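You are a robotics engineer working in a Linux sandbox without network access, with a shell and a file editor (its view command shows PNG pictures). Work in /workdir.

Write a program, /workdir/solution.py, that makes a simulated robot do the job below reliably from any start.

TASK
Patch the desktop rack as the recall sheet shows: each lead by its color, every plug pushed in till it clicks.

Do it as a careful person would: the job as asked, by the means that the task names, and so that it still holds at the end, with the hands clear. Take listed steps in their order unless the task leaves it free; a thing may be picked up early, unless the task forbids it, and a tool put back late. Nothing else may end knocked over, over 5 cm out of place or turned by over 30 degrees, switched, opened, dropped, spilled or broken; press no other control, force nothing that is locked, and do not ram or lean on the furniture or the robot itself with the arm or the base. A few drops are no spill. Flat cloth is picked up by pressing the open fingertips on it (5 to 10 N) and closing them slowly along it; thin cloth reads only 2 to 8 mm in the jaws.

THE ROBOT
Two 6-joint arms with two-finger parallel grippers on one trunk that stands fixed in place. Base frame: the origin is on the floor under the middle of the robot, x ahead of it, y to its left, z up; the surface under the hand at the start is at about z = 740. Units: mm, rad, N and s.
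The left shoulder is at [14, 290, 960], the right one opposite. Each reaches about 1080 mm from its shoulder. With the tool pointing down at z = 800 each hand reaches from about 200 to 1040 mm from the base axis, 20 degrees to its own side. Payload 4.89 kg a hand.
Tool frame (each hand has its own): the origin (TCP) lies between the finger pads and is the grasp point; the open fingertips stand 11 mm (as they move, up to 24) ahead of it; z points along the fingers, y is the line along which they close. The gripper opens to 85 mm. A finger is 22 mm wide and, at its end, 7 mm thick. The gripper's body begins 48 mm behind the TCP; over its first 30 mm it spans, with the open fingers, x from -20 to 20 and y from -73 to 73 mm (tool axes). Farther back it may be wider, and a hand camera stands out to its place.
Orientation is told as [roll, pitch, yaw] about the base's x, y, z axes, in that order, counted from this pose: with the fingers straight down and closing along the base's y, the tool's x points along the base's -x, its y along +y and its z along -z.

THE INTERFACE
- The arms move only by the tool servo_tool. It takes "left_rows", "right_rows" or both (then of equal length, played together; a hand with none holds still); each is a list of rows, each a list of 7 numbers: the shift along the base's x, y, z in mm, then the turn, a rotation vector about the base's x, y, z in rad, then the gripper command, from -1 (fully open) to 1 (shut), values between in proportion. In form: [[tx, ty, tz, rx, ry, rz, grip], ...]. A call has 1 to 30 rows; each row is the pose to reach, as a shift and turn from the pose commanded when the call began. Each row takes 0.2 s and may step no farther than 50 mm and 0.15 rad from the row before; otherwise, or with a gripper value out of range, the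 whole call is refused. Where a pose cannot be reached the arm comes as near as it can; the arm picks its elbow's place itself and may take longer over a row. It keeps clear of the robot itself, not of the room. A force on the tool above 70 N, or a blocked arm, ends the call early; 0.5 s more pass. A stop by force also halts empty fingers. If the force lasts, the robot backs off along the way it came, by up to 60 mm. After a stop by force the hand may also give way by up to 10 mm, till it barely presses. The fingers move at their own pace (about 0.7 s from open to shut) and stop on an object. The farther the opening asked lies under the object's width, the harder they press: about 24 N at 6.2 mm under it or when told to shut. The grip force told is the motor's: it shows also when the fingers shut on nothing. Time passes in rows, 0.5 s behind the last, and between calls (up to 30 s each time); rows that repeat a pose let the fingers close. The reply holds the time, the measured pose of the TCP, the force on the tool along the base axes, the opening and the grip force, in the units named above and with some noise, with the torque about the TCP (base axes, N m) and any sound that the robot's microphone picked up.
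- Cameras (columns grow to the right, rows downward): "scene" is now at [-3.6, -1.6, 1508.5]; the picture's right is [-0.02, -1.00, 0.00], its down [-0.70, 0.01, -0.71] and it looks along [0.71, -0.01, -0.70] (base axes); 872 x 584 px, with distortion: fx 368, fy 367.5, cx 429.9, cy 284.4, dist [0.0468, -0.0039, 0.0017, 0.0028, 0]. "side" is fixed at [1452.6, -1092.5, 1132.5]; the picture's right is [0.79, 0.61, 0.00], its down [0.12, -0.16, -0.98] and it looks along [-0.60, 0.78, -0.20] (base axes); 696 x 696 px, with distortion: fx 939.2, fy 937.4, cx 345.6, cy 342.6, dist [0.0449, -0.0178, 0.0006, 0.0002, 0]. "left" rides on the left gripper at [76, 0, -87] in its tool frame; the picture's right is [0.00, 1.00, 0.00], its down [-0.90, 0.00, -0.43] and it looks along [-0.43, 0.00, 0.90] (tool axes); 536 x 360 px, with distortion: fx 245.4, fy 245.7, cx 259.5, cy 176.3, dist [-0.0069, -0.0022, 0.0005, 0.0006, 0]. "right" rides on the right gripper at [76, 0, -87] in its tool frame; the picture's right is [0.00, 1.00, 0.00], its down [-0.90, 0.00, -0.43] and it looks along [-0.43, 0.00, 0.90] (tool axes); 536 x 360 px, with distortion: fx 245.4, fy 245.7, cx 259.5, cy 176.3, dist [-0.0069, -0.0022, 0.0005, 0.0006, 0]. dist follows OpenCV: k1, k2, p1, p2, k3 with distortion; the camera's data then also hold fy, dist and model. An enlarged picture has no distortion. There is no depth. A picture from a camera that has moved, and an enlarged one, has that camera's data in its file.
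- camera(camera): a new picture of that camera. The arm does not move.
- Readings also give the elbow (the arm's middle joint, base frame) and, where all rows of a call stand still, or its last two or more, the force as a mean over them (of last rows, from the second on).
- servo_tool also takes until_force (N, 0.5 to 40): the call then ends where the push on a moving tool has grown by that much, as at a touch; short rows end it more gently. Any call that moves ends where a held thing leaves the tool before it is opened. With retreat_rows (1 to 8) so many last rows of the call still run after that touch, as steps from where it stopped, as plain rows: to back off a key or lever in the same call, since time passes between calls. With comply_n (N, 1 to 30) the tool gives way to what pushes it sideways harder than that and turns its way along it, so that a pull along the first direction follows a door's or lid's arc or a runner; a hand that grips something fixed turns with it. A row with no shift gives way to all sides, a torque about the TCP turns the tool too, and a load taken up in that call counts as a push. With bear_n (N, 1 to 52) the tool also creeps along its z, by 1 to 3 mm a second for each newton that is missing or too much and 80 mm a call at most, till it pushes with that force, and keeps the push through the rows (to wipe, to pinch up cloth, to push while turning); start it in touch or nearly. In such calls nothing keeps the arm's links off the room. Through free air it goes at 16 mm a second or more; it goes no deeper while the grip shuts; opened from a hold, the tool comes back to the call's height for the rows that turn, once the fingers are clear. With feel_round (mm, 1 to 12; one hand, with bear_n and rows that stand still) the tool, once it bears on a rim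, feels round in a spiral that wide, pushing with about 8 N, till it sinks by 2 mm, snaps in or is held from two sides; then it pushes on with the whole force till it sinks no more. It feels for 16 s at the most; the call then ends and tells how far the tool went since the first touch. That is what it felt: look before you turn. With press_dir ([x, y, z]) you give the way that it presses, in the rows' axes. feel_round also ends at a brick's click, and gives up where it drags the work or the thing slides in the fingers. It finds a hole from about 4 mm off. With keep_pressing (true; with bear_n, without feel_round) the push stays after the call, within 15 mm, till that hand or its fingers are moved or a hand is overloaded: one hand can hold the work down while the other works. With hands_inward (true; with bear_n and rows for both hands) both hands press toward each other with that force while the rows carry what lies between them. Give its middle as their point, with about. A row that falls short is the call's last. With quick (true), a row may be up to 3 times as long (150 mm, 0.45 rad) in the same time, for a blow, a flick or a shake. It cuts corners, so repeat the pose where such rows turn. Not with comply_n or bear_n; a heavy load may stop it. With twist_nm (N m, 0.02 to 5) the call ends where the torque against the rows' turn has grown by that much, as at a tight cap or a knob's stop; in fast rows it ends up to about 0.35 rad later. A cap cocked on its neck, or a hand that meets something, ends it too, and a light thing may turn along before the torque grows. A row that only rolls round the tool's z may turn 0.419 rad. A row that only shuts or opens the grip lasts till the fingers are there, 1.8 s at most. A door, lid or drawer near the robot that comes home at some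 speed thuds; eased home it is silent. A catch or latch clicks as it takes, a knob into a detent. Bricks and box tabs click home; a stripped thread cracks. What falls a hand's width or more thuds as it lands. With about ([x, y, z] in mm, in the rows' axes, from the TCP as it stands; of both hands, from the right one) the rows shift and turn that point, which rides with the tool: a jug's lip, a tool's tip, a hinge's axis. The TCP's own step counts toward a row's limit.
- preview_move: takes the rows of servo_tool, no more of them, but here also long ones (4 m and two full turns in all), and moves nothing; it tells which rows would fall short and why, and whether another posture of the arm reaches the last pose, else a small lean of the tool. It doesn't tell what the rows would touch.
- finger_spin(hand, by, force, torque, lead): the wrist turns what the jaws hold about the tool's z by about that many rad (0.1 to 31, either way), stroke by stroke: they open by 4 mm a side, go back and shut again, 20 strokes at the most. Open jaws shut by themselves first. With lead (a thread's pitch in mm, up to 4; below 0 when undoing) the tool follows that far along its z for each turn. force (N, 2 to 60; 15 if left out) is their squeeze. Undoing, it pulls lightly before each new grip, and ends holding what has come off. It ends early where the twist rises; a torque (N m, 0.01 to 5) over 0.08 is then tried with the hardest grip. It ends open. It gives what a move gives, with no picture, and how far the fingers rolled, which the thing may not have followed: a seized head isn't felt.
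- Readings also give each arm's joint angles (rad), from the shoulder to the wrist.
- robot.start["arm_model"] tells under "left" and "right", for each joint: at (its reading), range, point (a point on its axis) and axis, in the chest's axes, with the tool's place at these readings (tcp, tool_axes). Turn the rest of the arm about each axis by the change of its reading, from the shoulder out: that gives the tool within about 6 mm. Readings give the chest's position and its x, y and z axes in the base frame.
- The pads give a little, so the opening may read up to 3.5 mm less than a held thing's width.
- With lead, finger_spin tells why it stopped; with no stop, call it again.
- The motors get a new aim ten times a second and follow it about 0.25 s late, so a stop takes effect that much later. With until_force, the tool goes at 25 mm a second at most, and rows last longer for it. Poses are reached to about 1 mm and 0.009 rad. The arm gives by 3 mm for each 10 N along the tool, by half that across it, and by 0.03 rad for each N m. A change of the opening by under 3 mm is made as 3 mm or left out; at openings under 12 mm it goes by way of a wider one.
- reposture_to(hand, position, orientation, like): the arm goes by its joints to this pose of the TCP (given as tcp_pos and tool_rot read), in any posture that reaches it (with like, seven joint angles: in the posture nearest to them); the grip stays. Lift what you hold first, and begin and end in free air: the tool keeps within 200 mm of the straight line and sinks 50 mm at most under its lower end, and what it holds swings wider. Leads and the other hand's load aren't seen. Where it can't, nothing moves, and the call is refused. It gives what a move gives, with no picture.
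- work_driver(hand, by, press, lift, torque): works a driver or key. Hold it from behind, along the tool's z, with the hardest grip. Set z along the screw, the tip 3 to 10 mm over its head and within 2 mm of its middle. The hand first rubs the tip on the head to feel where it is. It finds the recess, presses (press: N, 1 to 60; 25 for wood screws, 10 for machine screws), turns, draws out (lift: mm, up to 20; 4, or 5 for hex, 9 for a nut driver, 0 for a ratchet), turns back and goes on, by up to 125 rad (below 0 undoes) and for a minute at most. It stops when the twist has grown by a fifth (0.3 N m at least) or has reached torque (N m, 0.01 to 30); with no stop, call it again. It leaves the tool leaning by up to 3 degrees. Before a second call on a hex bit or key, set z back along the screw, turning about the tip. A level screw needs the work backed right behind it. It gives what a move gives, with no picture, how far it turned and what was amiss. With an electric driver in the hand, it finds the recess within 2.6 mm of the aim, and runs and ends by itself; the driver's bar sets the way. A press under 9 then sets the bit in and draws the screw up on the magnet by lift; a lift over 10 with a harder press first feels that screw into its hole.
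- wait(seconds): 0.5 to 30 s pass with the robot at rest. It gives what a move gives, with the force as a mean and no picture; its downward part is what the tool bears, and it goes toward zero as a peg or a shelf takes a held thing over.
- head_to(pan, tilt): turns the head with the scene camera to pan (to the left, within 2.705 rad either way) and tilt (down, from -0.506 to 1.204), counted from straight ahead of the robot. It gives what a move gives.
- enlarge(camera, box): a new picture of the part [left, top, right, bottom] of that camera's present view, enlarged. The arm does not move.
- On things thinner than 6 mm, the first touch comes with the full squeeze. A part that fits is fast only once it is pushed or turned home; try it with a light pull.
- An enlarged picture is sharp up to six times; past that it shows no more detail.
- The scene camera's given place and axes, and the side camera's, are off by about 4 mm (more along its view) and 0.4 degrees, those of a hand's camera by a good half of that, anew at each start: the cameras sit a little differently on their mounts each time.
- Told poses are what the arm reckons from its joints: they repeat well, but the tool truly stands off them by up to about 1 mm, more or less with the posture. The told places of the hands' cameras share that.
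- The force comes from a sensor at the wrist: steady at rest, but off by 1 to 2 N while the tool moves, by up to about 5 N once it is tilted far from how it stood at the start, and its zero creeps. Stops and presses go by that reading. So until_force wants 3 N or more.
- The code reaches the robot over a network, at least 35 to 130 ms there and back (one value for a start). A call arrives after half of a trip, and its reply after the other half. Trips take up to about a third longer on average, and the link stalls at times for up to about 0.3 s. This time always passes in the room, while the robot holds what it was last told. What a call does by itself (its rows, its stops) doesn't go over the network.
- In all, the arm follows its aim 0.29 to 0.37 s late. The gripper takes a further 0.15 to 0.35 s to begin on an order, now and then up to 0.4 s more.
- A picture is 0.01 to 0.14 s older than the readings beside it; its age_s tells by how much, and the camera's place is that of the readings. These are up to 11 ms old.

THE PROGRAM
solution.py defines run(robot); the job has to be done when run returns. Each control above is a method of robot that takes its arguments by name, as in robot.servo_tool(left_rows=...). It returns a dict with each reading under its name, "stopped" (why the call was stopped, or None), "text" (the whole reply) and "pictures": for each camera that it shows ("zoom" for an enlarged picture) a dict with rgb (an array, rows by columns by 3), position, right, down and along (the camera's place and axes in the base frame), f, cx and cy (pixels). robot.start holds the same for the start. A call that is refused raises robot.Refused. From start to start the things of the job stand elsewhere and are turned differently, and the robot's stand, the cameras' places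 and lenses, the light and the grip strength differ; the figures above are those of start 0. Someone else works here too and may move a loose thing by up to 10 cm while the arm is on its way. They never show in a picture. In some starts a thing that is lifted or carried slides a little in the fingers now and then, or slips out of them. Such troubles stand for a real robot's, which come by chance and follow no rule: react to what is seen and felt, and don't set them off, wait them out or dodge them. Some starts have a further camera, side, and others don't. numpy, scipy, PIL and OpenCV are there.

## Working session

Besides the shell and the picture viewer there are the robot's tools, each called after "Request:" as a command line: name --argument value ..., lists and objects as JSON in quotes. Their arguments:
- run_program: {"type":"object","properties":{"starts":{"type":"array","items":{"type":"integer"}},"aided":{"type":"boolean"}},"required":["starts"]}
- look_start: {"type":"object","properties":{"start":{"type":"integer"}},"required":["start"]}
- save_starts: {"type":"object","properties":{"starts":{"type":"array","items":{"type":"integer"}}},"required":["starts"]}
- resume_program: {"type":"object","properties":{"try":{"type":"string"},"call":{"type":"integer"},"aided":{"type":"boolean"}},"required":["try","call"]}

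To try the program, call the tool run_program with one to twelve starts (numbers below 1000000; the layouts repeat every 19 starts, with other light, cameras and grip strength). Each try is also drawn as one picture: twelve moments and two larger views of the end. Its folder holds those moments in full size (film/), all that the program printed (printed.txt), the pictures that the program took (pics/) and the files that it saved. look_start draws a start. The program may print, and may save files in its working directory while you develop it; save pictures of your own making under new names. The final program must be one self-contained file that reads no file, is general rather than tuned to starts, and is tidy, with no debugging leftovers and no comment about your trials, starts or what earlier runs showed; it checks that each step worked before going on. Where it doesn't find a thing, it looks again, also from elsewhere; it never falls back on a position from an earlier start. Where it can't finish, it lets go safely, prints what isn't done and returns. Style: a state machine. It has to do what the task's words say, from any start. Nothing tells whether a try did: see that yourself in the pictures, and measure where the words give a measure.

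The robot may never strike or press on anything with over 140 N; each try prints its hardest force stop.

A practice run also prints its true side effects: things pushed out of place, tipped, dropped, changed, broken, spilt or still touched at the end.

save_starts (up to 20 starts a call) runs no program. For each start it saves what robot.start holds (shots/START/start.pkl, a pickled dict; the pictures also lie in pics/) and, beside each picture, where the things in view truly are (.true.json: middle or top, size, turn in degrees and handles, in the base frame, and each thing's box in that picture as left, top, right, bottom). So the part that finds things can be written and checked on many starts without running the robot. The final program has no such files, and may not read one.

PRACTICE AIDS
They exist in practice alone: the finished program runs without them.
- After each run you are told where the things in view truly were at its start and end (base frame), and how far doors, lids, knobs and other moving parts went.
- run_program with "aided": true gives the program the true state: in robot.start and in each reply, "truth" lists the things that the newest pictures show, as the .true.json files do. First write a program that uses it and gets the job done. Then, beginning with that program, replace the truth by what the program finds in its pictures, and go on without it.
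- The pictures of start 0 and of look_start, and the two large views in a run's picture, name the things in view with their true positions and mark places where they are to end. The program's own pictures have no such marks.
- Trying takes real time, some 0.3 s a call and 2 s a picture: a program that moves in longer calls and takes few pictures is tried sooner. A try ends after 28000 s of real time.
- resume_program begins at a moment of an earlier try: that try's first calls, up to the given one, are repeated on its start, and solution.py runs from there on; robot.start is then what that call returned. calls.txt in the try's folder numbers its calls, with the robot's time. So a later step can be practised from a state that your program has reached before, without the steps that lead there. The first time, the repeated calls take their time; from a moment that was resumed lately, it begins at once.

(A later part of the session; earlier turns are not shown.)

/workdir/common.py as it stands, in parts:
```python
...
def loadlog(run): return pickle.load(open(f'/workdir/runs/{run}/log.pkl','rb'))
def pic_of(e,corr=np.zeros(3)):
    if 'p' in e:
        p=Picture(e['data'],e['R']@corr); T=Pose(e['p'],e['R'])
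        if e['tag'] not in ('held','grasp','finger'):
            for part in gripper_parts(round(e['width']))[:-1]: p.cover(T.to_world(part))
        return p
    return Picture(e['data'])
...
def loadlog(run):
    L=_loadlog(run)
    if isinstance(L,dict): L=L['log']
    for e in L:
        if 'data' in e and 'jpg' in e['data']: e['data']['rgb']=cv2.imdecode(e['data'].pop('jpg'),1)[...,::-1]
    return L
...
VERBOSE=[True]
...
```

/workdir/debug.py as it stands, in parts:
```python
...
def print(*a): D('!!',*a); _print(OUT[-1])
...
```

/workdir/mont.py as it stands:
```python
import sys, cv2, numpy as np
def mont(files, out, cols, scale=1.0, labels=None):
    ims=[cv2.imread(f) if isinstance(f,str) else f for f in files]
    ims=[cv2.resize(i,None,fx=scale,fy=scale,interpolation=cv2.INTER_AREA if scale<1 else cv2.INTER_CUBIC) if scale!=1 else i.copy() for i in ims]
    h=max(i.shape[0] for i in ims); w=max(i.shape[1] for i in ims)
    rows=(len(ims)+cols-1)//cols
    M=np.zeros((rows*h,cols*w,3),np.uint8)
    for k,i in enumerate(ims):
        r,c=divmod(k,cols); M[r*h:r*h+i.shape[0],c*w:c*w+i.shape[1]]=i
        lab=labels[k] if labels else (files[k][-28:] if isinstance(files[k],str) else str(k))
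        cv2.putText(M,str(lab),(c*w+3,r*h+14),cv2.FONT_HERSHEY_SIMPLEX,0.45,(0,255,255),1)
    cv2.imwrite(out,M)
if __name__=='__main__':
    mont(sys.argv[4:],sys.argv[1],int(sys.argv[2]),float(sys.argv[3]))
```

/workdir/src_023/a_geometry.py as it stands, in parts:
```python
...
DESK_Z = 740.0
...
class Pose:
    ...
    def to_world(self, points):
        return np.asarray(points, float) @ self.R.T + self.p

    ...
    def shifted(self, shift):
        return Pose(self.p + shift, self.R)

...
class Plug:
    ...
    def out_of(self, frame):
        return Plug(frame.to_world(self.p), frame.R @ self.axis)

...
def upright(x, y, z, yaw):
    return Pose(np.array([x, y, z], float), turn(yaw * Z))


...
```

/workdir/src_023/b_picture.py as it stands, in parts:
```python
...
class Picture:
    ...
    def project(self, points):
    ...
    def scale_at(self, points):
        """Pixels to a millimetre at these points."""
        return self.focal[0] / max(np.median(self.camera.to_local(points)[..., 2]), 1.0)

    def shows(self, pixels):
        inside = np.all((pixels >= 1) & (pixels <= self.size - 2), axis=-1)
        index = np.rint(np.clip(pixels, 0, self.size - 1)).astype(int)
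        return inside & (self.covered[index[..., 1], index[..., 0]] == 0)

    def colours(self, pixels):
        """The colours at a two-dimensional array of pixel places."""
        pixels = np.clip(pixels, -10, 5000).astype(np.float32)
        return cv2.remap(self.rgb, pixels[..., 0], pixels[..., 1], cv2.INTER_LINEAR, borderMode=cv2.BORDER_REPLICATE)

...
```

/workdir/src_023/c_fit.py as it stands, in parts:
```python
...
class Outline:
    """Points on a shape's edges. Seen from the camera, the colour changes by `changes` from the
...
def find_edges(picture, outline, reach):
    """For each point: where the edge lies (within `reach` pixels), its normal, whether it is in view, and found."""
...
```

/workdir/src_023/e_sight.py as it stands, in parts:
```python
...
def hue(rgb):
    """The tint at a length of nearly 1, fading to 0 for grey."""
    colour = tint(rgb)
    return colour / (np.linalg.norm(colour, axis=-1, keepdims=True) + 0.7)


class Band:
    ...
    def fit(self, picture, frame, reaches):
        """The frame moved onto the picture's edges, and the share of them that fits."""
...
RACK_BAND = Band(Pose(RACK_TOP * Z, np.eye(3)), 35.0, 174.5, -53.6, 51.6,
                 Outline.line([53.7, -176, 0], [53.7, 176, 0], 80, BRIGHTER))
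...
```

```bash
cd /workdir && cat src/e_sight.py; cat common.py
```

```text
# ---------------------------------------------------------------- seeing the rack, the sheet and the trays

PANEL_COLOURS = np.array([[150, 45, 45], [45, 80, 150], [50, 115, 75], [55, 55, 62], [120, 100, 50]], float)
LEAD_COLOURS = {"red": (170, 45, 45), "yellow": (190, 160, 45), "green": (45, 135, 70),
                "blue": (45, 85, 175), "white": (200, 200, 200)}


def tint(rgb):
    """A colour without its grey part."""
    root = np.sqrt(np.maximum(rgb, 0))
    return root - root.mean(axis=-1, keepdims=True)


def shade_free(rgb):
    """The tint as it would be in any brightness."""
    return tint(rgb) / (np.sqrt(np.maximum(rgb, 0)).mean(axis=-1, keepdims=True) + 0.5)


def hue(rgb):
    """The tint at a length of nearly 1, fading to 0 for grey."""
    colour = tint(rgb)
    return colour / (np.linalg.norm(colour, axis=-1, keepdims=True) + 0.7)


class Band:
    """The row of coloured panels that the rack's top and the sheet both bear.

    It lies in the x-y plane of `plane`, from `low` to `high` in x. `rim` is an edge beside it."""

    def __init__(self, plane, pitch, end, low, high, rim):
        self.plane = plane
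        bounds = np.array([-end, -4 * pitch, -2 * pitch, 0, 2 * pitch, end])
        edges, points, weights = [rim], [], []
        for colour, a, b in zip(PANEL_COLOURS, bounds, bounds[1:]):
            inside = list(itertools.product(np.linspace(low + 5, high - 5, 4), (a + 6, b - 6)))
            around = (list(itertools.product((low - 9, high + 9), (a + 8, b - 8)))
                      + list(itertools.product((low + 30, high - 30), (a - 7, b + 7))))
            points += [(x, y, 0) for x, y in inside + around]
            weights += [hue(colour)] * len(inside) + [-hue(colour)] * len(around)
            if np.ptp(colour) > 20:
                edges += [Outline.line([high, a + 4, 0], [high, b - 4, 0], 8, -tint(colour)),
                          Outline.line([low, b - 4, 0], [low, a + 4, 0], 8, -tint(colour))]
        tints = np.vstack([np.zeros(3), tint(PANEL_COLOURS), np.zeros(3)])
        edges += [Outline.line([low + 4, y, 0], [high - 2, y, 0], 30, a - b)
                  for a, b, y in zip(tints, tints[1:], bounds)]
        self.outline = Outline.joined(edges).out_of(plane)
        self.samples = plane.to_world(points)
        self.weights = 2 * np.array(weights) / np.sum(np.square(weights))

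    def find(self, picture, xs, ys):
        """The frame on the desk that suits the picture's colours best, and how well (up to 1)."""
        hues = hue(cv2.GaussianBlur(picture.rgb, (0, 0), 1.0))
        best = (None, -1.0)
        for yaw, x in itertools.product(np.radians([-18, -12, -6, 0, 6, 12, 18]), xs):
            pixels = picture.project(upright(x, 0, DESK_Z, yaw).to_world(self.samples) + ys[:, None, None] * Y)
            index = np.rint(np.clip(pixels, 0, picture.size - 1)).astype(int)
            scores = np.einsum("nkc,kc,nk->n", hues[index[..., 1], index[..., 0]], self.weights, picture.shows(pixels))
            if scores.max() > best[1]:
                best = (upright(x, ys[scores.argmax()], DESK_Z, yaw), scores.max())
        return best

    def fit(self, picture, frame, reaches):
        """The frame moved onto the picture's edges, and the share of them that fits."""
        frame = Pose(np.array([*frame.p[:2], DESK_Z]), frame.R)

        def moved(values):
            return Pose(frame.p + values[:3], turn(values[3] * Z) @ frame.R)

        values, share = fit_outline([picture], lambda values, eye: self.outline.out_of(moved(values)),
                                    [reaches[0], reaches[0], 0.4, reaches[0] / 150], reaches)
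        return moved(values), share


RACK_BAND = Band(Pose(RACK_TOP * Z, np.eye(3)), 35.0, 174.5, -53.6, 51.6,
                 Outline.line([53.7, -176, 0], [53.7, 176, 0], 80, BRIGHTER))
SHEET_BAND = Band(Pose(np.zeros(3), turn(SHEET_SLOPE * Y)), 41.1, 202.7, -263.5, -174.0,
                  Outline.line([-SHEET_LENGTH, 200, 0], [-SHEET_LENGTH, -200, 0], 20, -BRIGHTER))
SHEET_DOTS = SHEET_BAND.plane.to_world([(-193.5, 41.1 * (k - 4.5), 0) for k in range(10)])


def rack_in(picture):
    """The rack, if the picture shows the whole of it; else None."""
    rack, match = RACK_BAND.find(picture, np.arange(450.0, 1050.0, 8), np.arange(-350.0, 350.0, 6))
    rack, share = RACK_BAND.fit(picture, rack, (12, 6, 3, 1.5))
    D('rack', RK(rack), match, share)  #D
    whole = picture.shows(picture.project(rack.to_world(RACK_BAND.samples))).mean() > 0.9
    return rack if whole and match > 0.3 and share > 0.5 else None


def read_wiring(picture, sheet):
    """The two jacks of each colour, from the dots in which the drawn leads end; None if unclear.

    The row of dots is read where, near its expected place, its colours are purest."""
    face = sheet.carrying(SHEET_BAND.plane)
    spot = np.array([(x, y, 0) for x in (-2.5, 0, 2.5) for y in (-2.5, 0, 2.5)])
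    blank, _ = picture.flatten(face, np.arange(-170.0, -70.0, 4), np.arange(-200.0, 200.0, 4))
    paper = np.median(blank, axis=(0, 1))
    paints = shade_free(np.array(list(LEAD_COLOURS.values()), float))
    best, least = None, 0.25
    for down, aside in itertools.product(np.arange(-12.0, 19.0, 2), (-4, -2, 0, 2, 4)):
        pixels = picture.project(sheet.to_world(SHEET_DOTS)[:, None] + (spot + [down, aside, 0]) @ face.R.T)
        dots = shade_free(200 * np.median(picture.colours(pixels), axis=1) / paper)
        misses = np.linalg.norm(dots[:, None] - 0.8 * paints, axis=2)
        names, miss = misses.argmin(axis=1), misses.min(axis=1).max()
        if picture.shows(pixels).all() and miss < least and np.all(np.bincount(names, minlength=len(paints)) == 2):
            best, least = {colour: np.flatnonzero(names == k).tolist() for k, colour in enumerate(LEAD_COLOURS)}, miss
    D('purity', least)  #D
    return best


def find_tray(picture, rack, side):
    """The tray beside that end of the rack, as the frame of its front corner next to the rack; None if unclear."""
    xs, ys = np.arange(0.0, 270.0), side * np.arange(130.0, 400.0)

    def edge(wood):
        """Across the rows: how clearly, and at which, a strip of wood is followed by a broad stretch of grey."""
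        level = np.ma.filled(wood.mean(axis=1), 0.5)
        steps = [level[k - 8:k].mean() - (level[k:k + 5].mean() + level[k:k + 40].mean()) / 2 for k in range(8, 140)]
        return max(steps), 8 + int(np.argmax(steps))

    best = (0.0, None)
    for yaw in np.radians(np.arange(-14.0, 14.1, 0.5)):
        frame = Pose(rack.to_world((RIM_TOP - DESK_Z) * Z), turn(yaw * Z) @ rack.R)
        rgb, seen = picture.flatten(frame, xs, ys)
        warmth = (rgb[..., 0] - rgb[..., 2]) / (rgb[..., 0] + rgb[..., 2] + 10)
        wood = np.ma.array(np.clip((warmth - np.median(warmth[40:140, 130:230]) - 0.03) / 0.1, 0, 1), mask=~seen)
        (inner, column), (front, row) = edge(wood[:160].T), edge(wood[::-1, 120:])
        if min(inner, front) > 0.4 and inner + front > best[0]:
            best = (inner + front, Pose(frame.to_world([xs[-1 - row], ys[column], 0]), frame.R * [1, side, 1]))
            best[1].score = inner, front  #D
    return best[1]


def fit_tray(picture, tray):
    """The tray moved onto those of its edges that the picture shows."""
    wood = np.array([1.0, 0.2, -1.2]) * np.linalg.det(tray.R)
    rims = Outline.joined([Outline.line([-RIM_LENGTH, 0, 0], [-10, 0, 0], 80, wood),
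                           Outline.line([0, 10, 0], [0, RIM_LENGTH, 0], 80, wood)])

    def moved(values):
        return Pose(tray.to_world([*values[:2], 0]), turn(values[2] * Z) @ tray.R)

    values, share = fit_outline([picture], lambda values, eye: rims.out_of(moved(values)), [3, 3, 0.008], (6, 3, 1.5))
    D('tray', values, share)  #D
    return moved(values) if share > 0.5 else tray


# ---------------------------------------------------------------- seeing the plugs

LYING_Z = DESK_Z + 11.3
SURE = 0.97


@dataclass
class Sighting:
    """A plug that a picture seems to show. With a sureness over SURE it is beyond doubt."""
    plug: Plug
    sureness: float


def paint_map(rgb, colour):
    """A map that stands about 1 higher on that lead's paint than round it."""
    seen = shade_free(rgb)
    if colour == "white":
        return 3.0 * np.log(rgb.min(axis=-1) + 10) - 2.0 * np.linalg.norm(seen, axis=-1)
    paint = shade_free(np.array(LEAD_COLOURS[colour], float))
    along = seen @ unit(paint)
    aside = np.linalg.norm(seen - along[..., None] * unit(paint), axis=-1)
    return np.maximum(along - aside, 0) / np.linalg.norm(paint) / 0.7


def spot_plugs(picture, colour, centre, span):
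    """Rough sightings of plugs of that colour within `span` of a place, the likeliest first."""
    steps = np.arange(-span - 40.0, span + 40.0)
    rgb, seen = picture.flatten(Pose(np.array([*centre[:2], LYING_Z + 1]), np.eye(3)), steps, steps)
    rgb = cv2.GaussianBlur(rgb, (0, 0), 0.8)
    paint, light = paint_map(rgb, colour).astype(np.float32), rgb.max(axis=-1)
    thick, wide = (cv2.morphologyEx(paint, cv2.MORPH_OPEN, cv2.getStructuringElement(cv2.MORPH_ELLIPSE, (k, k)))
                   for k in (7, 21))
    blobs = cv2.erode(((thick - wide > 0.2) & seen).astype(np.uint8), np.ones((3, 3), np.uint8))
    middles = 2 * np.argwhere(blobs[40:-40:2, 40:-40:2]) + 40
    barrel = list(itertools.product((-12, -6, 0, 6, 12), (-3.5, 0, 3.5)))
    left, right = (list(itertools.product((-14, -7, 0, 7, 14), (side * 10, side * 17))) for side in (-1, 1))
    relief, neck = [(19.5, 0), (21.5, 0), (23.5, 0)], [(22, -7), (22, 7), (31, 0)]
    found = []
    for yaw in np.radians(np.arange(0, 360, 6)):
        def ranked(image, spots):
            index = np.rint(middles[:, None] + spots @ turn(yaw * Z)[:2, :2].T).astype(int)
            return np.sort(image[index[..., 0], index[..., 1]], axis=1)

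        beside = [ranked(paint, left)[:, 3], ranked(paint, right)[:, 3], ranked(paint, left + right)[:, 13]]
        contrast = ranked(paint, barrel)[:, 2] - np.max(beside, axis=0)
        bright = np.minimum(ranked(light, barrel)[:, 7], 1.5 * ranked(light, neck)[:, 0])
        dark = 1 - ranked(light, relief)[:, :2].mean(axis=1) / (bright + 1)
        scores = np.tanh(1.5 * np.maximum(contrast, 0)) * dark * ranked(seen, barrel + relief)[:, 0]
        found += [(scores[k], yaw, *middles[k]) for k in np.flatnonzero(scores > 0.12)]
    sightings = []
    for score, yaw, row, column in sorted(found, reverse=True):
        axis = turn(yaw * Z) @ X
        middle = np.array([centre[0] + steps[row], centre[1] + steps[column], LYING_Z])
        if all(np.linalg.norm(other.plug.at(16.0) - middle) > 14 for other in sightings):
            sightings.append(Sighting(Plug(middle - 16 * axis, axis), 0.4 * score))
    return sightings


def plug_outline(plug, eye, colour, with_pin):
    """The plug's edges as seen from the eye."""
    paint = np.array(LEAD_COLOURS[colour], float)
    up = -plug.frame(eye - plug.p).R[:, 2]
    side = np.cross(plug.axis, up)
    height, ahead = (eye - plug.p) @ up, (eye - plug.p) @ plug.axis

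    def flanks(a, b, radii, count, change):
        lift = (radii[0] + (radii[1] - radii[0]) * (ahead - a) / (b - a)) / height
        rims = [np.outer(radii, lift * up + k * np.sqrt(max(1 - lift ** 2, 0)) * side) for k in (1, -1)]
        ends = plug.at(np.array([a, b]))
        return [Outline.line(*(ends + rims[0]), count, change), Outline.line(*(ends + rims[1])[::-1], count, change)]

    def arc(along, radius, degrees, change):
        cos, sin = np.cos(np.radians(degrees))[:, None], np.sin(np.radians(degrees))[:, None]
        return [Outline(plug.at(along) + radius * (cos * up + sin * side), np.sign(cos) * (sin * up - cos * side),
                        np.tile(change, (len(degrees), 1)))]

    fan = np.linspace(-45, 45, 6)
    parts = (flanks(2, 27, (BARREL_R, BARREL_R), 16, -tint(paint)) + flanks(37, 41, (3.35, 2.9), 4, BRIGHTER)
             + arc(BARREL, 4.5, fan, -np.sqrt(paint)) + arc(PLUG_REAR, 2.9, fan, np.sqrt(paint))
             + arc(-PIN, 1.6, fan + 180 * (ahead < -PIN), ANY_CHANGE)
             + arc(0, PIN_R if ahead < 0 else 5.6, fan, tint(paint))
             + arc(0, 5.6, np.array([-135, -122, -110, 110, 122, 135]), tint(paint)))
    return Outline.joined(parts + (flanks(-26, -5, (PIN_R, PIN_R), 12, ANY_CHANGE) if with_pin else []))


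def fit_plug(pictures, colour, guess, up, spread, reaches):
    """The plug that suits the pictures' edges, and the share of them that fits.

    `spread` tells how far off the guess may be: along, sideways, in height, in yaw and in pitch."""
    frame = guess.frame(up)

    def moved(values):
        return Plug(frame.to_world(values[:3]), unit(guess.axis + frame.R[:, 1:] @ values[3:]))

    values = None
    for with_pin, stage in ((False, reaches), (True, (0.6, 0.4))):
        values, share = fit_outline(pictures, lambda v, eye: plug_outline(moved(v), eye, colour, with_pin),
                                    spread, stage, values)
    return moved(values), share


def gap_at(picture, desk, jack, colour):
    """How far a plug of that colour stands out of the jack; None if none is made out there."""
    home, gaps = desk.jack(jack), np.arange(-3.0, 26.0, 0.5)

    def sampled(spots):
        points = [home.at(gaps + along) + up * Z + across * desk.rack.R[:, 1] for along, up, across in spots]
        pixels = picture.project(np.array(points))
        return picture.colours(pixels), picture.shows(pixels).all(axis=0)

    barrel, barrel_seen = sampled([(along, 5, across) for along in (25, 28, 31) for across in (-2, 2)])
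    relief, relief_seen = sampled([(along, 3, 0) for along in (36, 38, 40)])
    cable, _ = sampled([(43.5, 2, 0)])
    bright = np.minimum(np.sort(barrel.max(axis=2), axis=0)[0], cable[0].max(axis=1))
    dark = (1 - relief.max(axis=(0, 2)) / (bright + 1)) * barrel_seen * relief_seen
    best = dark > max(0.3, 0.85 * dark.max())
    if not best.any():
        return None
    paints = shade_free(np.array(list(LEAD_COLOURS.values()), float))
    seen = shade_free(np.median(barrel[:, dark.argmax()], axis=0))
    if list(LEAD_COLOURS)[np.linalg.norm(paints - seen, axis=1).argmin()] != colour:
        return None
    return float(np.median(gaps[best]))


def finger_outline(width):
    """The edges of the two fingers' faces toward the camera, in the tool frame."""
    tip, parts = fingertip_z(width) - 1.5, []
    for side in (-1, 1):
        def line(y0, z0, y1, z1, count, sign):
            ends = [(FINGER_HALF, side * (width / 2 + y), tip - z) for y, z in ((y0, z0), (y1, z1))]
            return Outline.line(*ends, count, sign * side * BRIGHTER)

        parts += [line(7, 2, 7, 10, 8, -1), line(7, 17, 7, 32, 8, 1), line(1.9, 4, 1.9, 32, 14, -1),
                  line(2.5, 0, 6.4, 0, 8, -1), line(2.5, 34.3, 6.4, 34.3, 8, -1)]
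    return Outline.joined(parts)
import pickle, sys, glob, time
src='\n\n'.join(open(f).read() for f in sorted(glob.glob('/workdir/src/[a-y]_*.py')))
exec(compile(src,'src','exec'),globals())
from mont import mont
LAY={0:(525,-50),1:(625,-105),2:(525,50),3:(575,-50),4:(675,100),5:(525,50),6:(625,-50),7:(575,-50),8:(675,0),9:(575,-50),10:(675,50),11:(625,50),12:(675,-50),13:(575,100),14:(525,-50),15:(625,0),16:(575,50),17:(675,50),18:(675,100)}
def loadlog(run): return pickle.load(open(f'/workdir/runs/{run}/log.pkl','rb'))
def pic_of(e,corr=np.zeros(3)):
    if 'p' in e:
        p=Picture(e['data'],e['R']@corr); T=Pose(e['p'],e['R'])
        if e['tag'] not in ('held','grasp','finger'):
            for part in gripper_parts(round(e['width']))[:-1]: p.cover(T.to_world(part))
        return p
    return Picture(e['data'])
def bgr(rgb): return np.ascontiguousarray(np.clip(rgb,0,255).astype(np.uint8)[...,::-1])
def draw(picture,outline,scale=2,reach=None,gamma=0.7):
    im=cv2.resize(bgr(255*(np.clip(picture.rgb,0,255)/255)**gamma),None,fx=scale,fy=scale,interpolation=cv2.INTER_CUBIC)
    px=picture.project(outline.points)
    for u,s in zip(px,picture.shows(px)):
        if np.all(np.abs(u)<3000): cv2.circle(im,tuple(int(round(v*16)) for v in (u+0.5)*scale-0.5),16,(255,0,255) if s else (255,128,0),-1,cv2.LINE_AA,4)
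    return im
RUNS=['008_start0','009_start1','009_start5','009_start7','009_start22']
_loadlog=loadlog
def loadlog(run):
    L=_loadlog(run)
    if isinstance(L,dict): L=L['log']
    for e in L:
        if 'data' in e and 'jpg' in e['data']: e['data']['rgb']=cv2.imdecode(e['data'].pop('jpg'),1)[...,::-1]
    return L
np.set_printoptions(suppress=True,precision=1,linewidth=200)
VERBOSE=[True]
def D(*a):
    if VERBOSE[0]: print('   ',*[round(float(x),2) if isinstance(x,(float,np.floating)) else x for x in a])
for _l in open('/workdir/debug.py').read().split('\n'):
    if _l.startswith(('def PL','def HL','def RK')): exec(_l)
import io
class FakeRobot:
    def __init__(self,s): self.start=pickle.load(open(f'/workdir/shots/{s%19}/start.pkl','rb'))
def unsnap(run,key):
    S=pickle.load(open(glob.glob(f'/workdir/runs/{run}*')[0]+'/log.pkl','rb'))['snaps']
    if isinstance(key,int): key=[k for k in S if k[0]==key][-1]
    robot=FakeRobot(int(run.split('start')[1]))
    class U(pickle.Unpickler):
        def persistent_load(self,k): return robot if k=='robot' else None if k=='big' else State[k[6:]] if k.startswith('state:') else globals()[k[6:]]
    return U(io.BytesIO(S[key])).load()
def jobfor(s):
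    job=Job(FakeRobot(s)); x,y=LAY[s%19]
    job.desk.sheet=upright(x,y,DESK_Z,0); job.desk.rack=upright(min(x+195,840),y,DESK_Z,0)
    return job
```

```bash
cd /workdir && cat src/d_hand.py | sed -n 1,248p
```

```text
# ---------------------------------------------------------------- one hand

class Setback(Exception):
    """A step did not work out; the job goes on from looking again."""


class Link:
    """The robot and its latest readings."""

    def __init__(self, robot):
        self.robot = robot
        self.readings = dict(robot.start)
        self.clicks = 0

    def call(self, control, **arguments):
        reply = getattr(self.robot, control)(**arguments)
        self.readings.update(reply)
        self.clicks += bool(re.search(r"heard:.*(snap|click)", reply["text"]))
        return reply


class Hand:
    """An arm with its gripper and its camera."""

    def __init__(self, link, name):
        self.link, self.name, self.side = link, name, SIDE[name]
        self.arm = Kinematics(link.robot.start, name)
        self.opening = 85.0
        self.held = self.partner = None
        self.camera_error = np.zeros(3)
        self.calibrated = False
        self.lens = Picture(link.robot.start["pictures"][name])
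        self.mount = Pose(self.pose.to_local(self.lens.camera.p), self.pose.R.T @ self.lens.camera.R)

    @property
    def pose(self):
        turned = Rotation.from_euler("xyz", self.link.readings[f"{self.name}_tool_rot"]).as_matrix()
        return Pose(np.array(self.link.readings[f"{self.name}_tcp_pos"], float), turned @ DOWN)

    @property
    def width(self):
        return self.link.readings[f"{self.name}_width"]

    @property
    def force(self):
        return np.array(self.link.readings[f"{self.name}_contact_force"], float)

    def play(self, poses, **options):
        """One call through poses that are counted from where the tool stands."""
        start, grip = self.pose, float(np.clip(1 - self.opening / 42.5, -1, 1))
        rows = [[*map(float, pose.p - start.p), *map(float, turn_between(start.R, pose.R)), grip] for pose in poses]
        return self.link.call("servo_tool", **{f"{self.name}_rows": rows}, **options)

    def follow(self, corners, step=30.0, **options):
        """Move through the corners; returns why the move was stopped, or None."""
        poses = list(path_through([self.pose, *corners], step, 0.12))
        while poses:
            start = self.pose
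            count = 1
            while (count < min(len(poses), 30)
                   and np.linalg.norm(turn_between(start.R, poses[count].R)) < 2.4):
                count += 1
            lead_in = list(path_through([start, poses[0]], 45.0, 0.14))[:-1]
            count = max(1, min(count, 30 - len(lead_in)))
            stopped = self.play((lead_in + poses[:count])[:30], **options)["stopped"]
            if stopped:
                return stopped
            poses = poses[count:]
        return None

    def settle(self, target, point=np.zeros(3), within=0.5, tries=3):
        """Correct the pose until the tool's `point` stands where it would at the target."""
        for _ in range(tries):
            miss = target.to_world(point) - self.pose.to_world(point)
            slant = np.linalg.norm(turn_between(self.pose.R, target.R))
            if np.linalg.norm(miss) < within and slant < 0.015:
                return
            self.follow([target if slant >= 0.015 else self.pose.shifted(miss)], step=10.0)

    def shift(self, by, step=10.0, **options):
        return self.follow([self.pose.shifted(by)], step, **options)

    def rest(self):
        """The force on the tool once it stands still."""
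        self.play([self.pose] * 2)
        return self.force

    def ease(self, free):
        """Give way until the force is nearly that of the free tool."""
        push = self.pose.R.T @ (self.rest() - free)
        self.shift(self.pose.R @ (push * [0.25, 0.2, 0.3]))

    def open_to(self, opening):
        if opening != self.opening:
            self.opening = opening
            self.play([self.pose] * 4)

    def grasp(self):
        """Shut the fingers and wait for their squeeze to build up."""
        self.open_to(0.0)
        for _ in range(2):
            if self.link.readings[f"{self.name}_grasp_force"] < 15:
                self.rest()

    def look(self, points=None, bare=False):
        """A picture from this hand's camera, enlarged round the points if any are given.

        Unless it is wanted bare, what the gripper hides is left out."""
        if points is None:
            data = self.link.call("camera", camera=self.name)["pictures"][self.name]
        else:
            box = self.view_from(self.pose).box_round(points)
            data = self.link.call("enlarge", camera=self.name, box=box)["pictures"]["zoom"]
        picture = Picture(data, self.pose.R @ self.camera_error)
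        if not bare:
            self.cover_in(picture)
        return picture

    def cover_in(self, picture):
        for part in gripper_parts(round(self.width))[:-1]:
            picture.cover(self.pose.to_world(part))

    def calibrate(self):
        """Find how the camera sits on its mount from where it sees the open fingers."""
        tool = self.pose
        outline = finger_outline(85.0).out_of(tool)
        picture = self.look(np.vstack([outline.points + aside * tool.R[:, 1] for aside in (-6, 6)]), bare=True)
        fits = [fit_outline([picture], lambda error, eye: outline.out_of(Pose(-tool.R @ error, np.eye(3))),
                            [3, 3, 3], (4, 2, 1, 0.5, 0.3), np.array(start, float))
                for start in itertools.product((-6, -2, 2, 6), repeat=3)]
        error, share = max(fits, key=lambda fit: fit[1])
        D('calibrate', self.name, error, share)  #D
        if share > 0.74:
            self.camera_error, self.calibrated = self.camera_error + error, True

    def view_from(self, pose):
        """The camera as it would stand with the tool at that pose."""
        self.lens.camera = Pose(pose.to_world(self.mount.p + self.camera_error), pose.R @ self.mount.R)
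        return self.lens

    def skin(self, width=None):
        """Points on the gripper and on the plug that it holds, in the tool frame."""
        points = gripper_points(round(self.width if width is None else width))
        if self.held is None:
            return points
        spine = self.held.at(np.arange(-PIN, PLUG_REAR, 6.0))
        return np.vstack([points, spine + PIN_R * Z])


def path_through(corners, step, turn_step):
    for a, b in zip(corners, corners[1:]):
        count = int(np.ceil(max(np.linalg.norm(b.p - a.p) / step,
                                np.linalg.norm(turn_between(a.R, b.R)) / turn_step, 1)))
        for k in range(1, count + 1):
            yield a.toward(b, k / count)


# ---------------------------------------------------------------- ways through the room

class Body:
    """The room that an arm and its gripper take up at one pose."""

    def __init__(self, hand, pose, width):
        self.centres, self.radii = hand.arm.posture(pose)[2:]
        self.skin = cKDTree(pose.to_world(gripper_points(round(width))))

    def distance(self, other):
        return min((cdist(self.centres, other.centres) - self.radii[:, None] - other.radii).min(),
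                   (other.skin.query(self.centres)[0] - self.radii).min(),
                   (self.skin.query(other.centres)[0] - other.radii).min(),
                   self.skin.query(other.skin.data[::2])[0].min())


def within_reach(hand, pose):
    """The pose, leant outward as far as it takes to reach it."""
    outward = unit((pose.p - hand.arm.base) * [1, 1, 0])
    for lean in np.arange(0, 0.85, 0.04):
        leant = Pose(pose.p, turn(lean * np.cross(outward, Z)) @ pose.R)
        if hand.arm.posture(leant)[0] > hand.arm.SPARE_REACH + 4:
            return leant
    return pose


class Room:
    """The room that a hand has between the things on the desk and the other arm."""

    def __init__(self, hand, desk):
        self.hand, self.desk, self.skin = hand, desk, hand.skin()
        self.other = Body(hand.partner, hand.partner.pose, hand.partner.width)
        reach, twist = hand.arm.posture(hand.pose)[:2]
        self.least_reach = min(hand.arm.SPARE_REACH / 2, reach - 2)
        self.most_twist = max(hand.arm.MAX_TWIST, abs(twist)) + 0.05

    def at(self, pose):
        """How much there is at a pose; below 0 where the pose is out of reach."""
        hand, desk = self.hand, self.desk
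        reach, twist, spheres, radii = hand.arm.posture(pose)
        if reach < self.least_reach or abs(twist) > self.most_twist:
            return -100.0
        points = pose.to_world(self.skin)
        return min(desk.rack_distance(points).min(), desk.seated_distance(points), points[:, 2].min() - DESK_Z,
                   desk.sheet_distance(points).min() - 8, (desk.sheet_distance(spheres) - radii).min() - 4,
                   Body(hand, pose, hand.width).distance(self.other) - 8)

    def along(self, corners, enough):
        """The least along a way, counted up to `enough`."""
        least, last = enough, self.hand.arm.posture(corners[0])[1]
        for pose in path_through(corners, 12.0, 0.1):
            twist = self.hand.arm.posture(pose)[1]
            if abs(twist - last) > 1.0:
                return -100.0
            last = twist
            least = min(least, self.at(pose))
            if least < min(enough, 4.0):
                break
        return least

    def way_to(self, goal, margin=12.0):
        """Corners of a clear way to the goal: straight if that will do, else over the things."""
        hand, start = self.hand, self.hand.pose
        enough = min(margin, self.at(start) - 1, self.at(goal) - 1)
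        ways = [[goal]]
        for height in (0, 835, 870, 930, 1000, 1070, 1130):
            height = max(height, start.p[2], goal.p[2])
            up, over = (within_reach(hand, Pose(np.array([*pose.p[:2], height]), pose.R)) for pose in (start, goal))
            level = within_reach(hand, Pose((up.p + over.p) / 2, DOWN))
            bends = [within_reach(hand, Pose(np.array([a.p[0], b.p[1], height]), up.toward(over, 0.5).R))
                     for a, b in ((up, over), (over, up))]
            ways += [[up, over, goal], [up, level, over, goal]] + [[up, bend, over, goal] for bend in bends]
        rooms = []
        for way in ways if self.at(goal) > 0 else []:
            rooms.append(self.along([start, *way], enough))
            if rooms[-1] >= enough:
                return way
        if max(rooms, default=0.0) < 4.0:
            raise Setback(f"there is no clear way for the {hand.name} arm")
        return ways[int(np.argmax(rooms))]


def travel(hand, desk, goal, step=30.0):
    """Go to the goal by a clear way."""
    for _ in range(3):
        if hand.follow(Room(hand, desk).way_to(goal), step):
            raise Setback(f"the {hand.name} hand was stopped on its way")
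        if np.linalg.norm(hand.pose.p - goal.p) < 5:
            return
        D('fell short', hand.name, hand.pose.p, goal.p, hand.force)  #D
    raise Setback(f"the {hand.name} hand did not get where it should")
```

```bash
cd /workdir && nproc && cat t_moved.py | head -40; grep -h 'track' runs/023_start48990/debug.txt | head -8
```

```text
2
from common import *
from multiprocessing import Pool
VERBOSE[0]=False
def one(run):
    L=loadlog(run); t=open(f'runs/{run}/debug.txt').read(); out=[]; rng=np.random.default_rng(len(t))
    cal={h:np.array(v.split(),float) for h,v in re.findall(r'calibrate (\w+) \[(.*?)\]',t)}
    job=jobfor(0)
    for i,x,y,yaw in re.findall(r'p(\d+)\] track <\[ *(\S+) +(\S+) +\S+ *\] (\S+)>',t):
        if L[int(i)]['tag']!='aim': continue
        e=L[int(i)]; pic=pic_of(e,cal[e['hand']]); true=upright(float(x),float(y),DESK_Z,np.radians(float(yaw)))
        a=rng.uniform(0,6.3); r=rng.uniform(10,100)
        job.desk.rack=upright(true.p[0]+r*np.cos(a),true.p[1]+r*np.sin(a),DESK_Z,np.radians(float(yaw)+rng.uniform(-8,8)))
        shown=RACK_BAND.shown(pic,job.desk.rack); t0=time.time()
        try:
            job.track_rack(pic); err=np.linalg.norm((job.desk.rack.p-true.p)[:2]); res='blind' if shown<=0.1 else 'ok' if err<3 else 'WRONG'
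        except Setback: res='lost'; err=0
        out.append((e['tag'],res)); 
        if res=='WRONG': print(run,i,e['tag'],round(err,1),round(r),round(shown,2),RK(job.desk.rack),RK(true))
    return out
if __name__=='__main__':
    import collections
    print(sorted(collections.Counter(sum(Pool(2).map(one,[r.split('/')[-1] for r in glob.glob('runs/022_*')]),[])).items()))
[10 t17 p4] track <[839.3  -0.6 740.5] 0.24> shown 0.23 share 0.99
[14 t34 p6] track <[839.6   1.  740. ] 0.09> shown 0.14 share 1.0
[17 t48 p7] track <[839.8  -0.3 740. ] 0.12> shown 0.38 share 0.9
[32 t82 p9] track <[840.3   0.2 740. ] 0.01> shown 0.31 share 0.99
[54 t129 p11] track <[839.9  -0.1 740. ] 0.15> shown 0.39 share 0.89
[72 t174 p13] track <[840.4  -0.2 740.5] -0.03> shown 0.38 share 0.9
[93 t222 p15] track <[839.4   0.5 739.8] -0.25> shown 0.26 share 0.74
[108 t262 p17] track <[840.1   0.  739.4] -0.10> shown 0.3 share 0.93
```

```bash
cd /workdir && cat > t_moved2.py <<'EOF'
from common import *
from multiprocessing import Pool
VERBOSE[0]=False
R5=(8,4,2,1,0.7)
def shown(pic,r): return pic.shows(pic.project(r.to_world(RACK_BAND.outline.points))).mean()
def cross_share(pic,r):
    o=RACK_BAND.outline; keep=np.abs(o.tangents[:,0])>0.9
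    o=Outline(o.points[keep],o.tangents[keep],o.changes[keep]).out_of(r)
    px=max(2.0,1.0*pic.scale_at(o.points))
    places,across,seen,found=find_edges(pic,o,px)
    return found.sum()/max(seen.sum(),1),seen.sum()
def colour_match(pic,r):
    px=pic.project(r.to_world(RACK_BAND.samples)); s=pic.shows(px)
    inside=np.tile(np.arange(16)<8,5)
    h=hue(pic.colours(px[None])[0]); w=RACK_BAND.weights
    m=s&inside
    return (h*w).sum(1)[m].sum()/max(np.linalg.norm(w[m],axis=1).sum(),1e-9),m.sum()
def one(run):
    L=loadlog(run); t=open(f'runs/{run}/debug.txt').read(); out=[]; rng=np.random.default_rng(len(t))
    cal={h:np.array(v.split(),float) for h,v in re.findall(r'calibrate (\w+) \[(.*?)\]',t)}
    for i,x,y,yaw in re.findall(r'p(\d+)\] track <\[ *(\S+) +(\S+) +\S+ *\] (\S+)>',t):
        e=L[int(i)]; pic=pic_of(e,cal[e['hand']]); true=upright(float(x),float(y),DESK_Z,np.radians(float(yaw)))
        for kind in ('nat','y','any'):
            a=rng.uniform(0,6.3); r=rng.uniform(10,100) if kind!='nat' else 1.5
            d=np.array([r*np.cos(a),r*np.sin(a)]) if kind!='y' else np.array([rng.uniform(-6,6),r*rng.choice([-1,1])])
            g=upright(*(true.p[:2]+d),DESK_Z,np.radians(float(yaw)+rng.uniform(-2,2)*(kind!='nat')))
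            if shown(pic,g)<=0.1: continue
            t0=time.time(); rack,share=RACK_BAND.fit(pic,g,R5); t0=time.time()-t0
            err=np.linalg.norm((rack.p-true.p)[:2])
            out.append((run,int(i),e['tag'],kind,err,share,*cross_share(pic,rack),*colour_match(pic,rack),t0))
    return out
if __name__=='__main__':
    runs=[r.split('/')[-1] for r in sorted(glob.glob('runs/023_*')+glob.glob('runs/022_*'))]
    res=sum(Pool(2).map(one,runs),[]); pickle.dump(res,open('view/moved2.pkl','wb')); print(len(res))
EOF
time python3 t_moved2.py && python3 - <<'EOF'
import pickle,numpy as np
np.set_printoptions(precision=2,suppress=True,linewidth=200)
R=pickle.load(open('/workdir/view/moved2.pkl','rb'))
for tag in ('aim','overlook'):
    good=np.array([r[4:] for r in R if r[2]==tag and r[3]=='nat'])
    bad=np.array([r[4:] for r in R if r[2]==tag and r[3]!='nat' and r[4]>4 and r[5]>=0.6])
    allbad=[r for r in R if r[2]==tag and r[3]!='nat']
    print(tag,len(good),len(bad),len(allbad))
    for k,n in enumerate(['err','share','cross','ncross','colour','ncol','t']):
        print('  ',n,'good',np.percentile(good[:,k],[0,1,5,50,100]),'bad',np.percentile(bad[:,k],[0,50,90,99,100]))
EOF
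```

```text
1700
aim 240 102 418
   err good [0.02 0.03 0.05 0.19 0.94] bad [ 7.92 38.45 83.75 95.1  99.78]
   share good [0.69 0.76 0.78 0.86 0.98] bad [0.6  0.65 0.73 0.79 0.81]
   cross good [0.53 0.55 0.67 0.84 1.  ] bad [0.   0.19 0.39 0.5  0.5 ]
   ncross good [14.   14.39 17.95 29.5  48.  ] bad [ 8. 23. 33. 38. 40.]
   colour good [0.27 0.32 0.4  0.54 0.73] bad [-0.17  0.22  0.35  0.4   0.42]
   ncol good [ 3.  3.  3.  7. 16.] bad [ 1.  6. 10. 12. 13.]
   t good [0.07 0.08 0.09 0.16 0.27] bad [0.08 0.16 0.23 0.28 0.3 ]
overlook 380 27 662
   err good [0.02 0.03 0.06 0.27 0.93] bad [12.74 23.23 56.25 57.31 57.42]
   share good [0.64 0.66 0.69 0.88 1.  ] bad [0.6  0.65 0.71 0.73 0.73]
   cross good [0.49 0.53 0.58 0.98 1.  ] bad [0.15 0.89 1.   1.   1.  ]
   ncross good [ 21.  21.  22.  47. 137.] bad [19.   36.   55.   70.88 74.  ]
   colour good [0.35 0.4  0.45 0.68 0.82] bad [0.08 0.66 0.83 0.85 0.85]
   ncol good [ 3.  3.  3.  9. 28.] bad [ 3.    6.   10.4  14.22 15.  ]
   t good [0.07 0.08 0.09 0.14 0.22] bad [0.09 0.15 0.2  0.23 0.23]
real	2m38.819s
user	4m56.246s
sys	0m1.539s
```

```bash
cd /workdir && cat > t_moved3.py <<'EOF'
from common import *
from multiprocessing import Pool
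VERBOSE[0]=False
R5=(8,4,2,1,0.7)
def shown(pic,r): return pic.shows(pic.project(r.to_world(RACK_BAND.outline.points))).mean()
def one(run):
    L=loadlog(run); t=open(f'runs/{run}/debug.txt').read(); out=[]; rng=np.random.default_rng(len(t))
    cal={h:np.array(v.split(),float) for h,v in re.findall(r'calibrate (\w+) \[(.*?)\]',t)}
    for i,x,y,yaw in re.findall(r'p(\d+)\] track <\[ *(\S+) +(\S+) +\S+ *\] (\S+)>',t):
        e=L[int(i)]
        if e['tag']!='aim': continue
        pic=pic_of(e,cal[e['hand']]); true=upright(float(x),float(y),DESK_Z,np.radians(float(yaw)))
        for kind in ('nat','y'):
            a=rng.uniform(0,6.3); r=rng.uniform(10,100) if kind!='nat' else 1.5
            d=np.array([r*np.cos(a),r*np.sin(a)]) if kind!='y' else np.array([rng.uniform(-6,6),r*rng.choice([-1,1])])
            g=upright(*(true.p[:2]+d),DESK_Z,np.radians(float(yaw)+rng.uniform(-2,2)*(kind!='nat')))
            if shown(pic,g)<=0.1: continue
            rack,share=RACK_BAND.fit(pic,g,R5)
            err=np.linalg.norm((rack.p-true.p)[:2])
            if share<0.6 or share>0.84: continue
            alt=[RACK_BAND.fit(pic,rack.shifted(a*rack.R[:,1]),(8,3,1,0.7)) for a in np.arange(-105,106,14)]
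            alt=[(s,np.linalg.norm((r.p-rack.p)[:2]),np.linalg.norm((r.p-true.p)[:2]),shown(pic,r)) for r,s in alt]
            best=max([a for a in alt if a[1]>6])
            out.append((run,int(i),kind,err,share,shown(pic,rack),*best))
    return out
if __name__=='__main__':
    runs=[r.split('/')[-1] for r in sorted(glob.glob('runs/023_*')+glob.glob('runs/022_*'))]
    res=sum(Pool(2).map(one,runs),[]); pickle.dump(res,open('view/moved3.pkl','wb')); print(len(res))
EOF
time python3 t_moved3.py && python3 - <<'EOF'
import pickle,numpy as np
np.set_printoptions(precision=2,suppress=True,linewidth=200)
R=pickle.load(open('/workdir/view/moved3.pkl','rb'))
A=np.array([r[3:] for r in R])
good=A[A[:,0]<4]; bad=A[A[:,0]>=4]
print(len(good),len(bad))
print('gain good',np.percentile(good[:,3]-good[:,1],[0,50,90,99,100]))
print('gain bad',np.percentile(bad[:,3]-bad[:,1],[0,2,5,10,50,100]),'best alt is true',(bad[:,5]<4).mean())
EOF
```

```text
175
90 85
gain good [-0.29 -0.14 -0.07 -0.02  0.01]
gain bad [0.12 0.12 0.13 0.14 0.19 0.33] best alt is true 1.0
real	4m3.940s
user	7m28.167s
sys	0m2.108s
```

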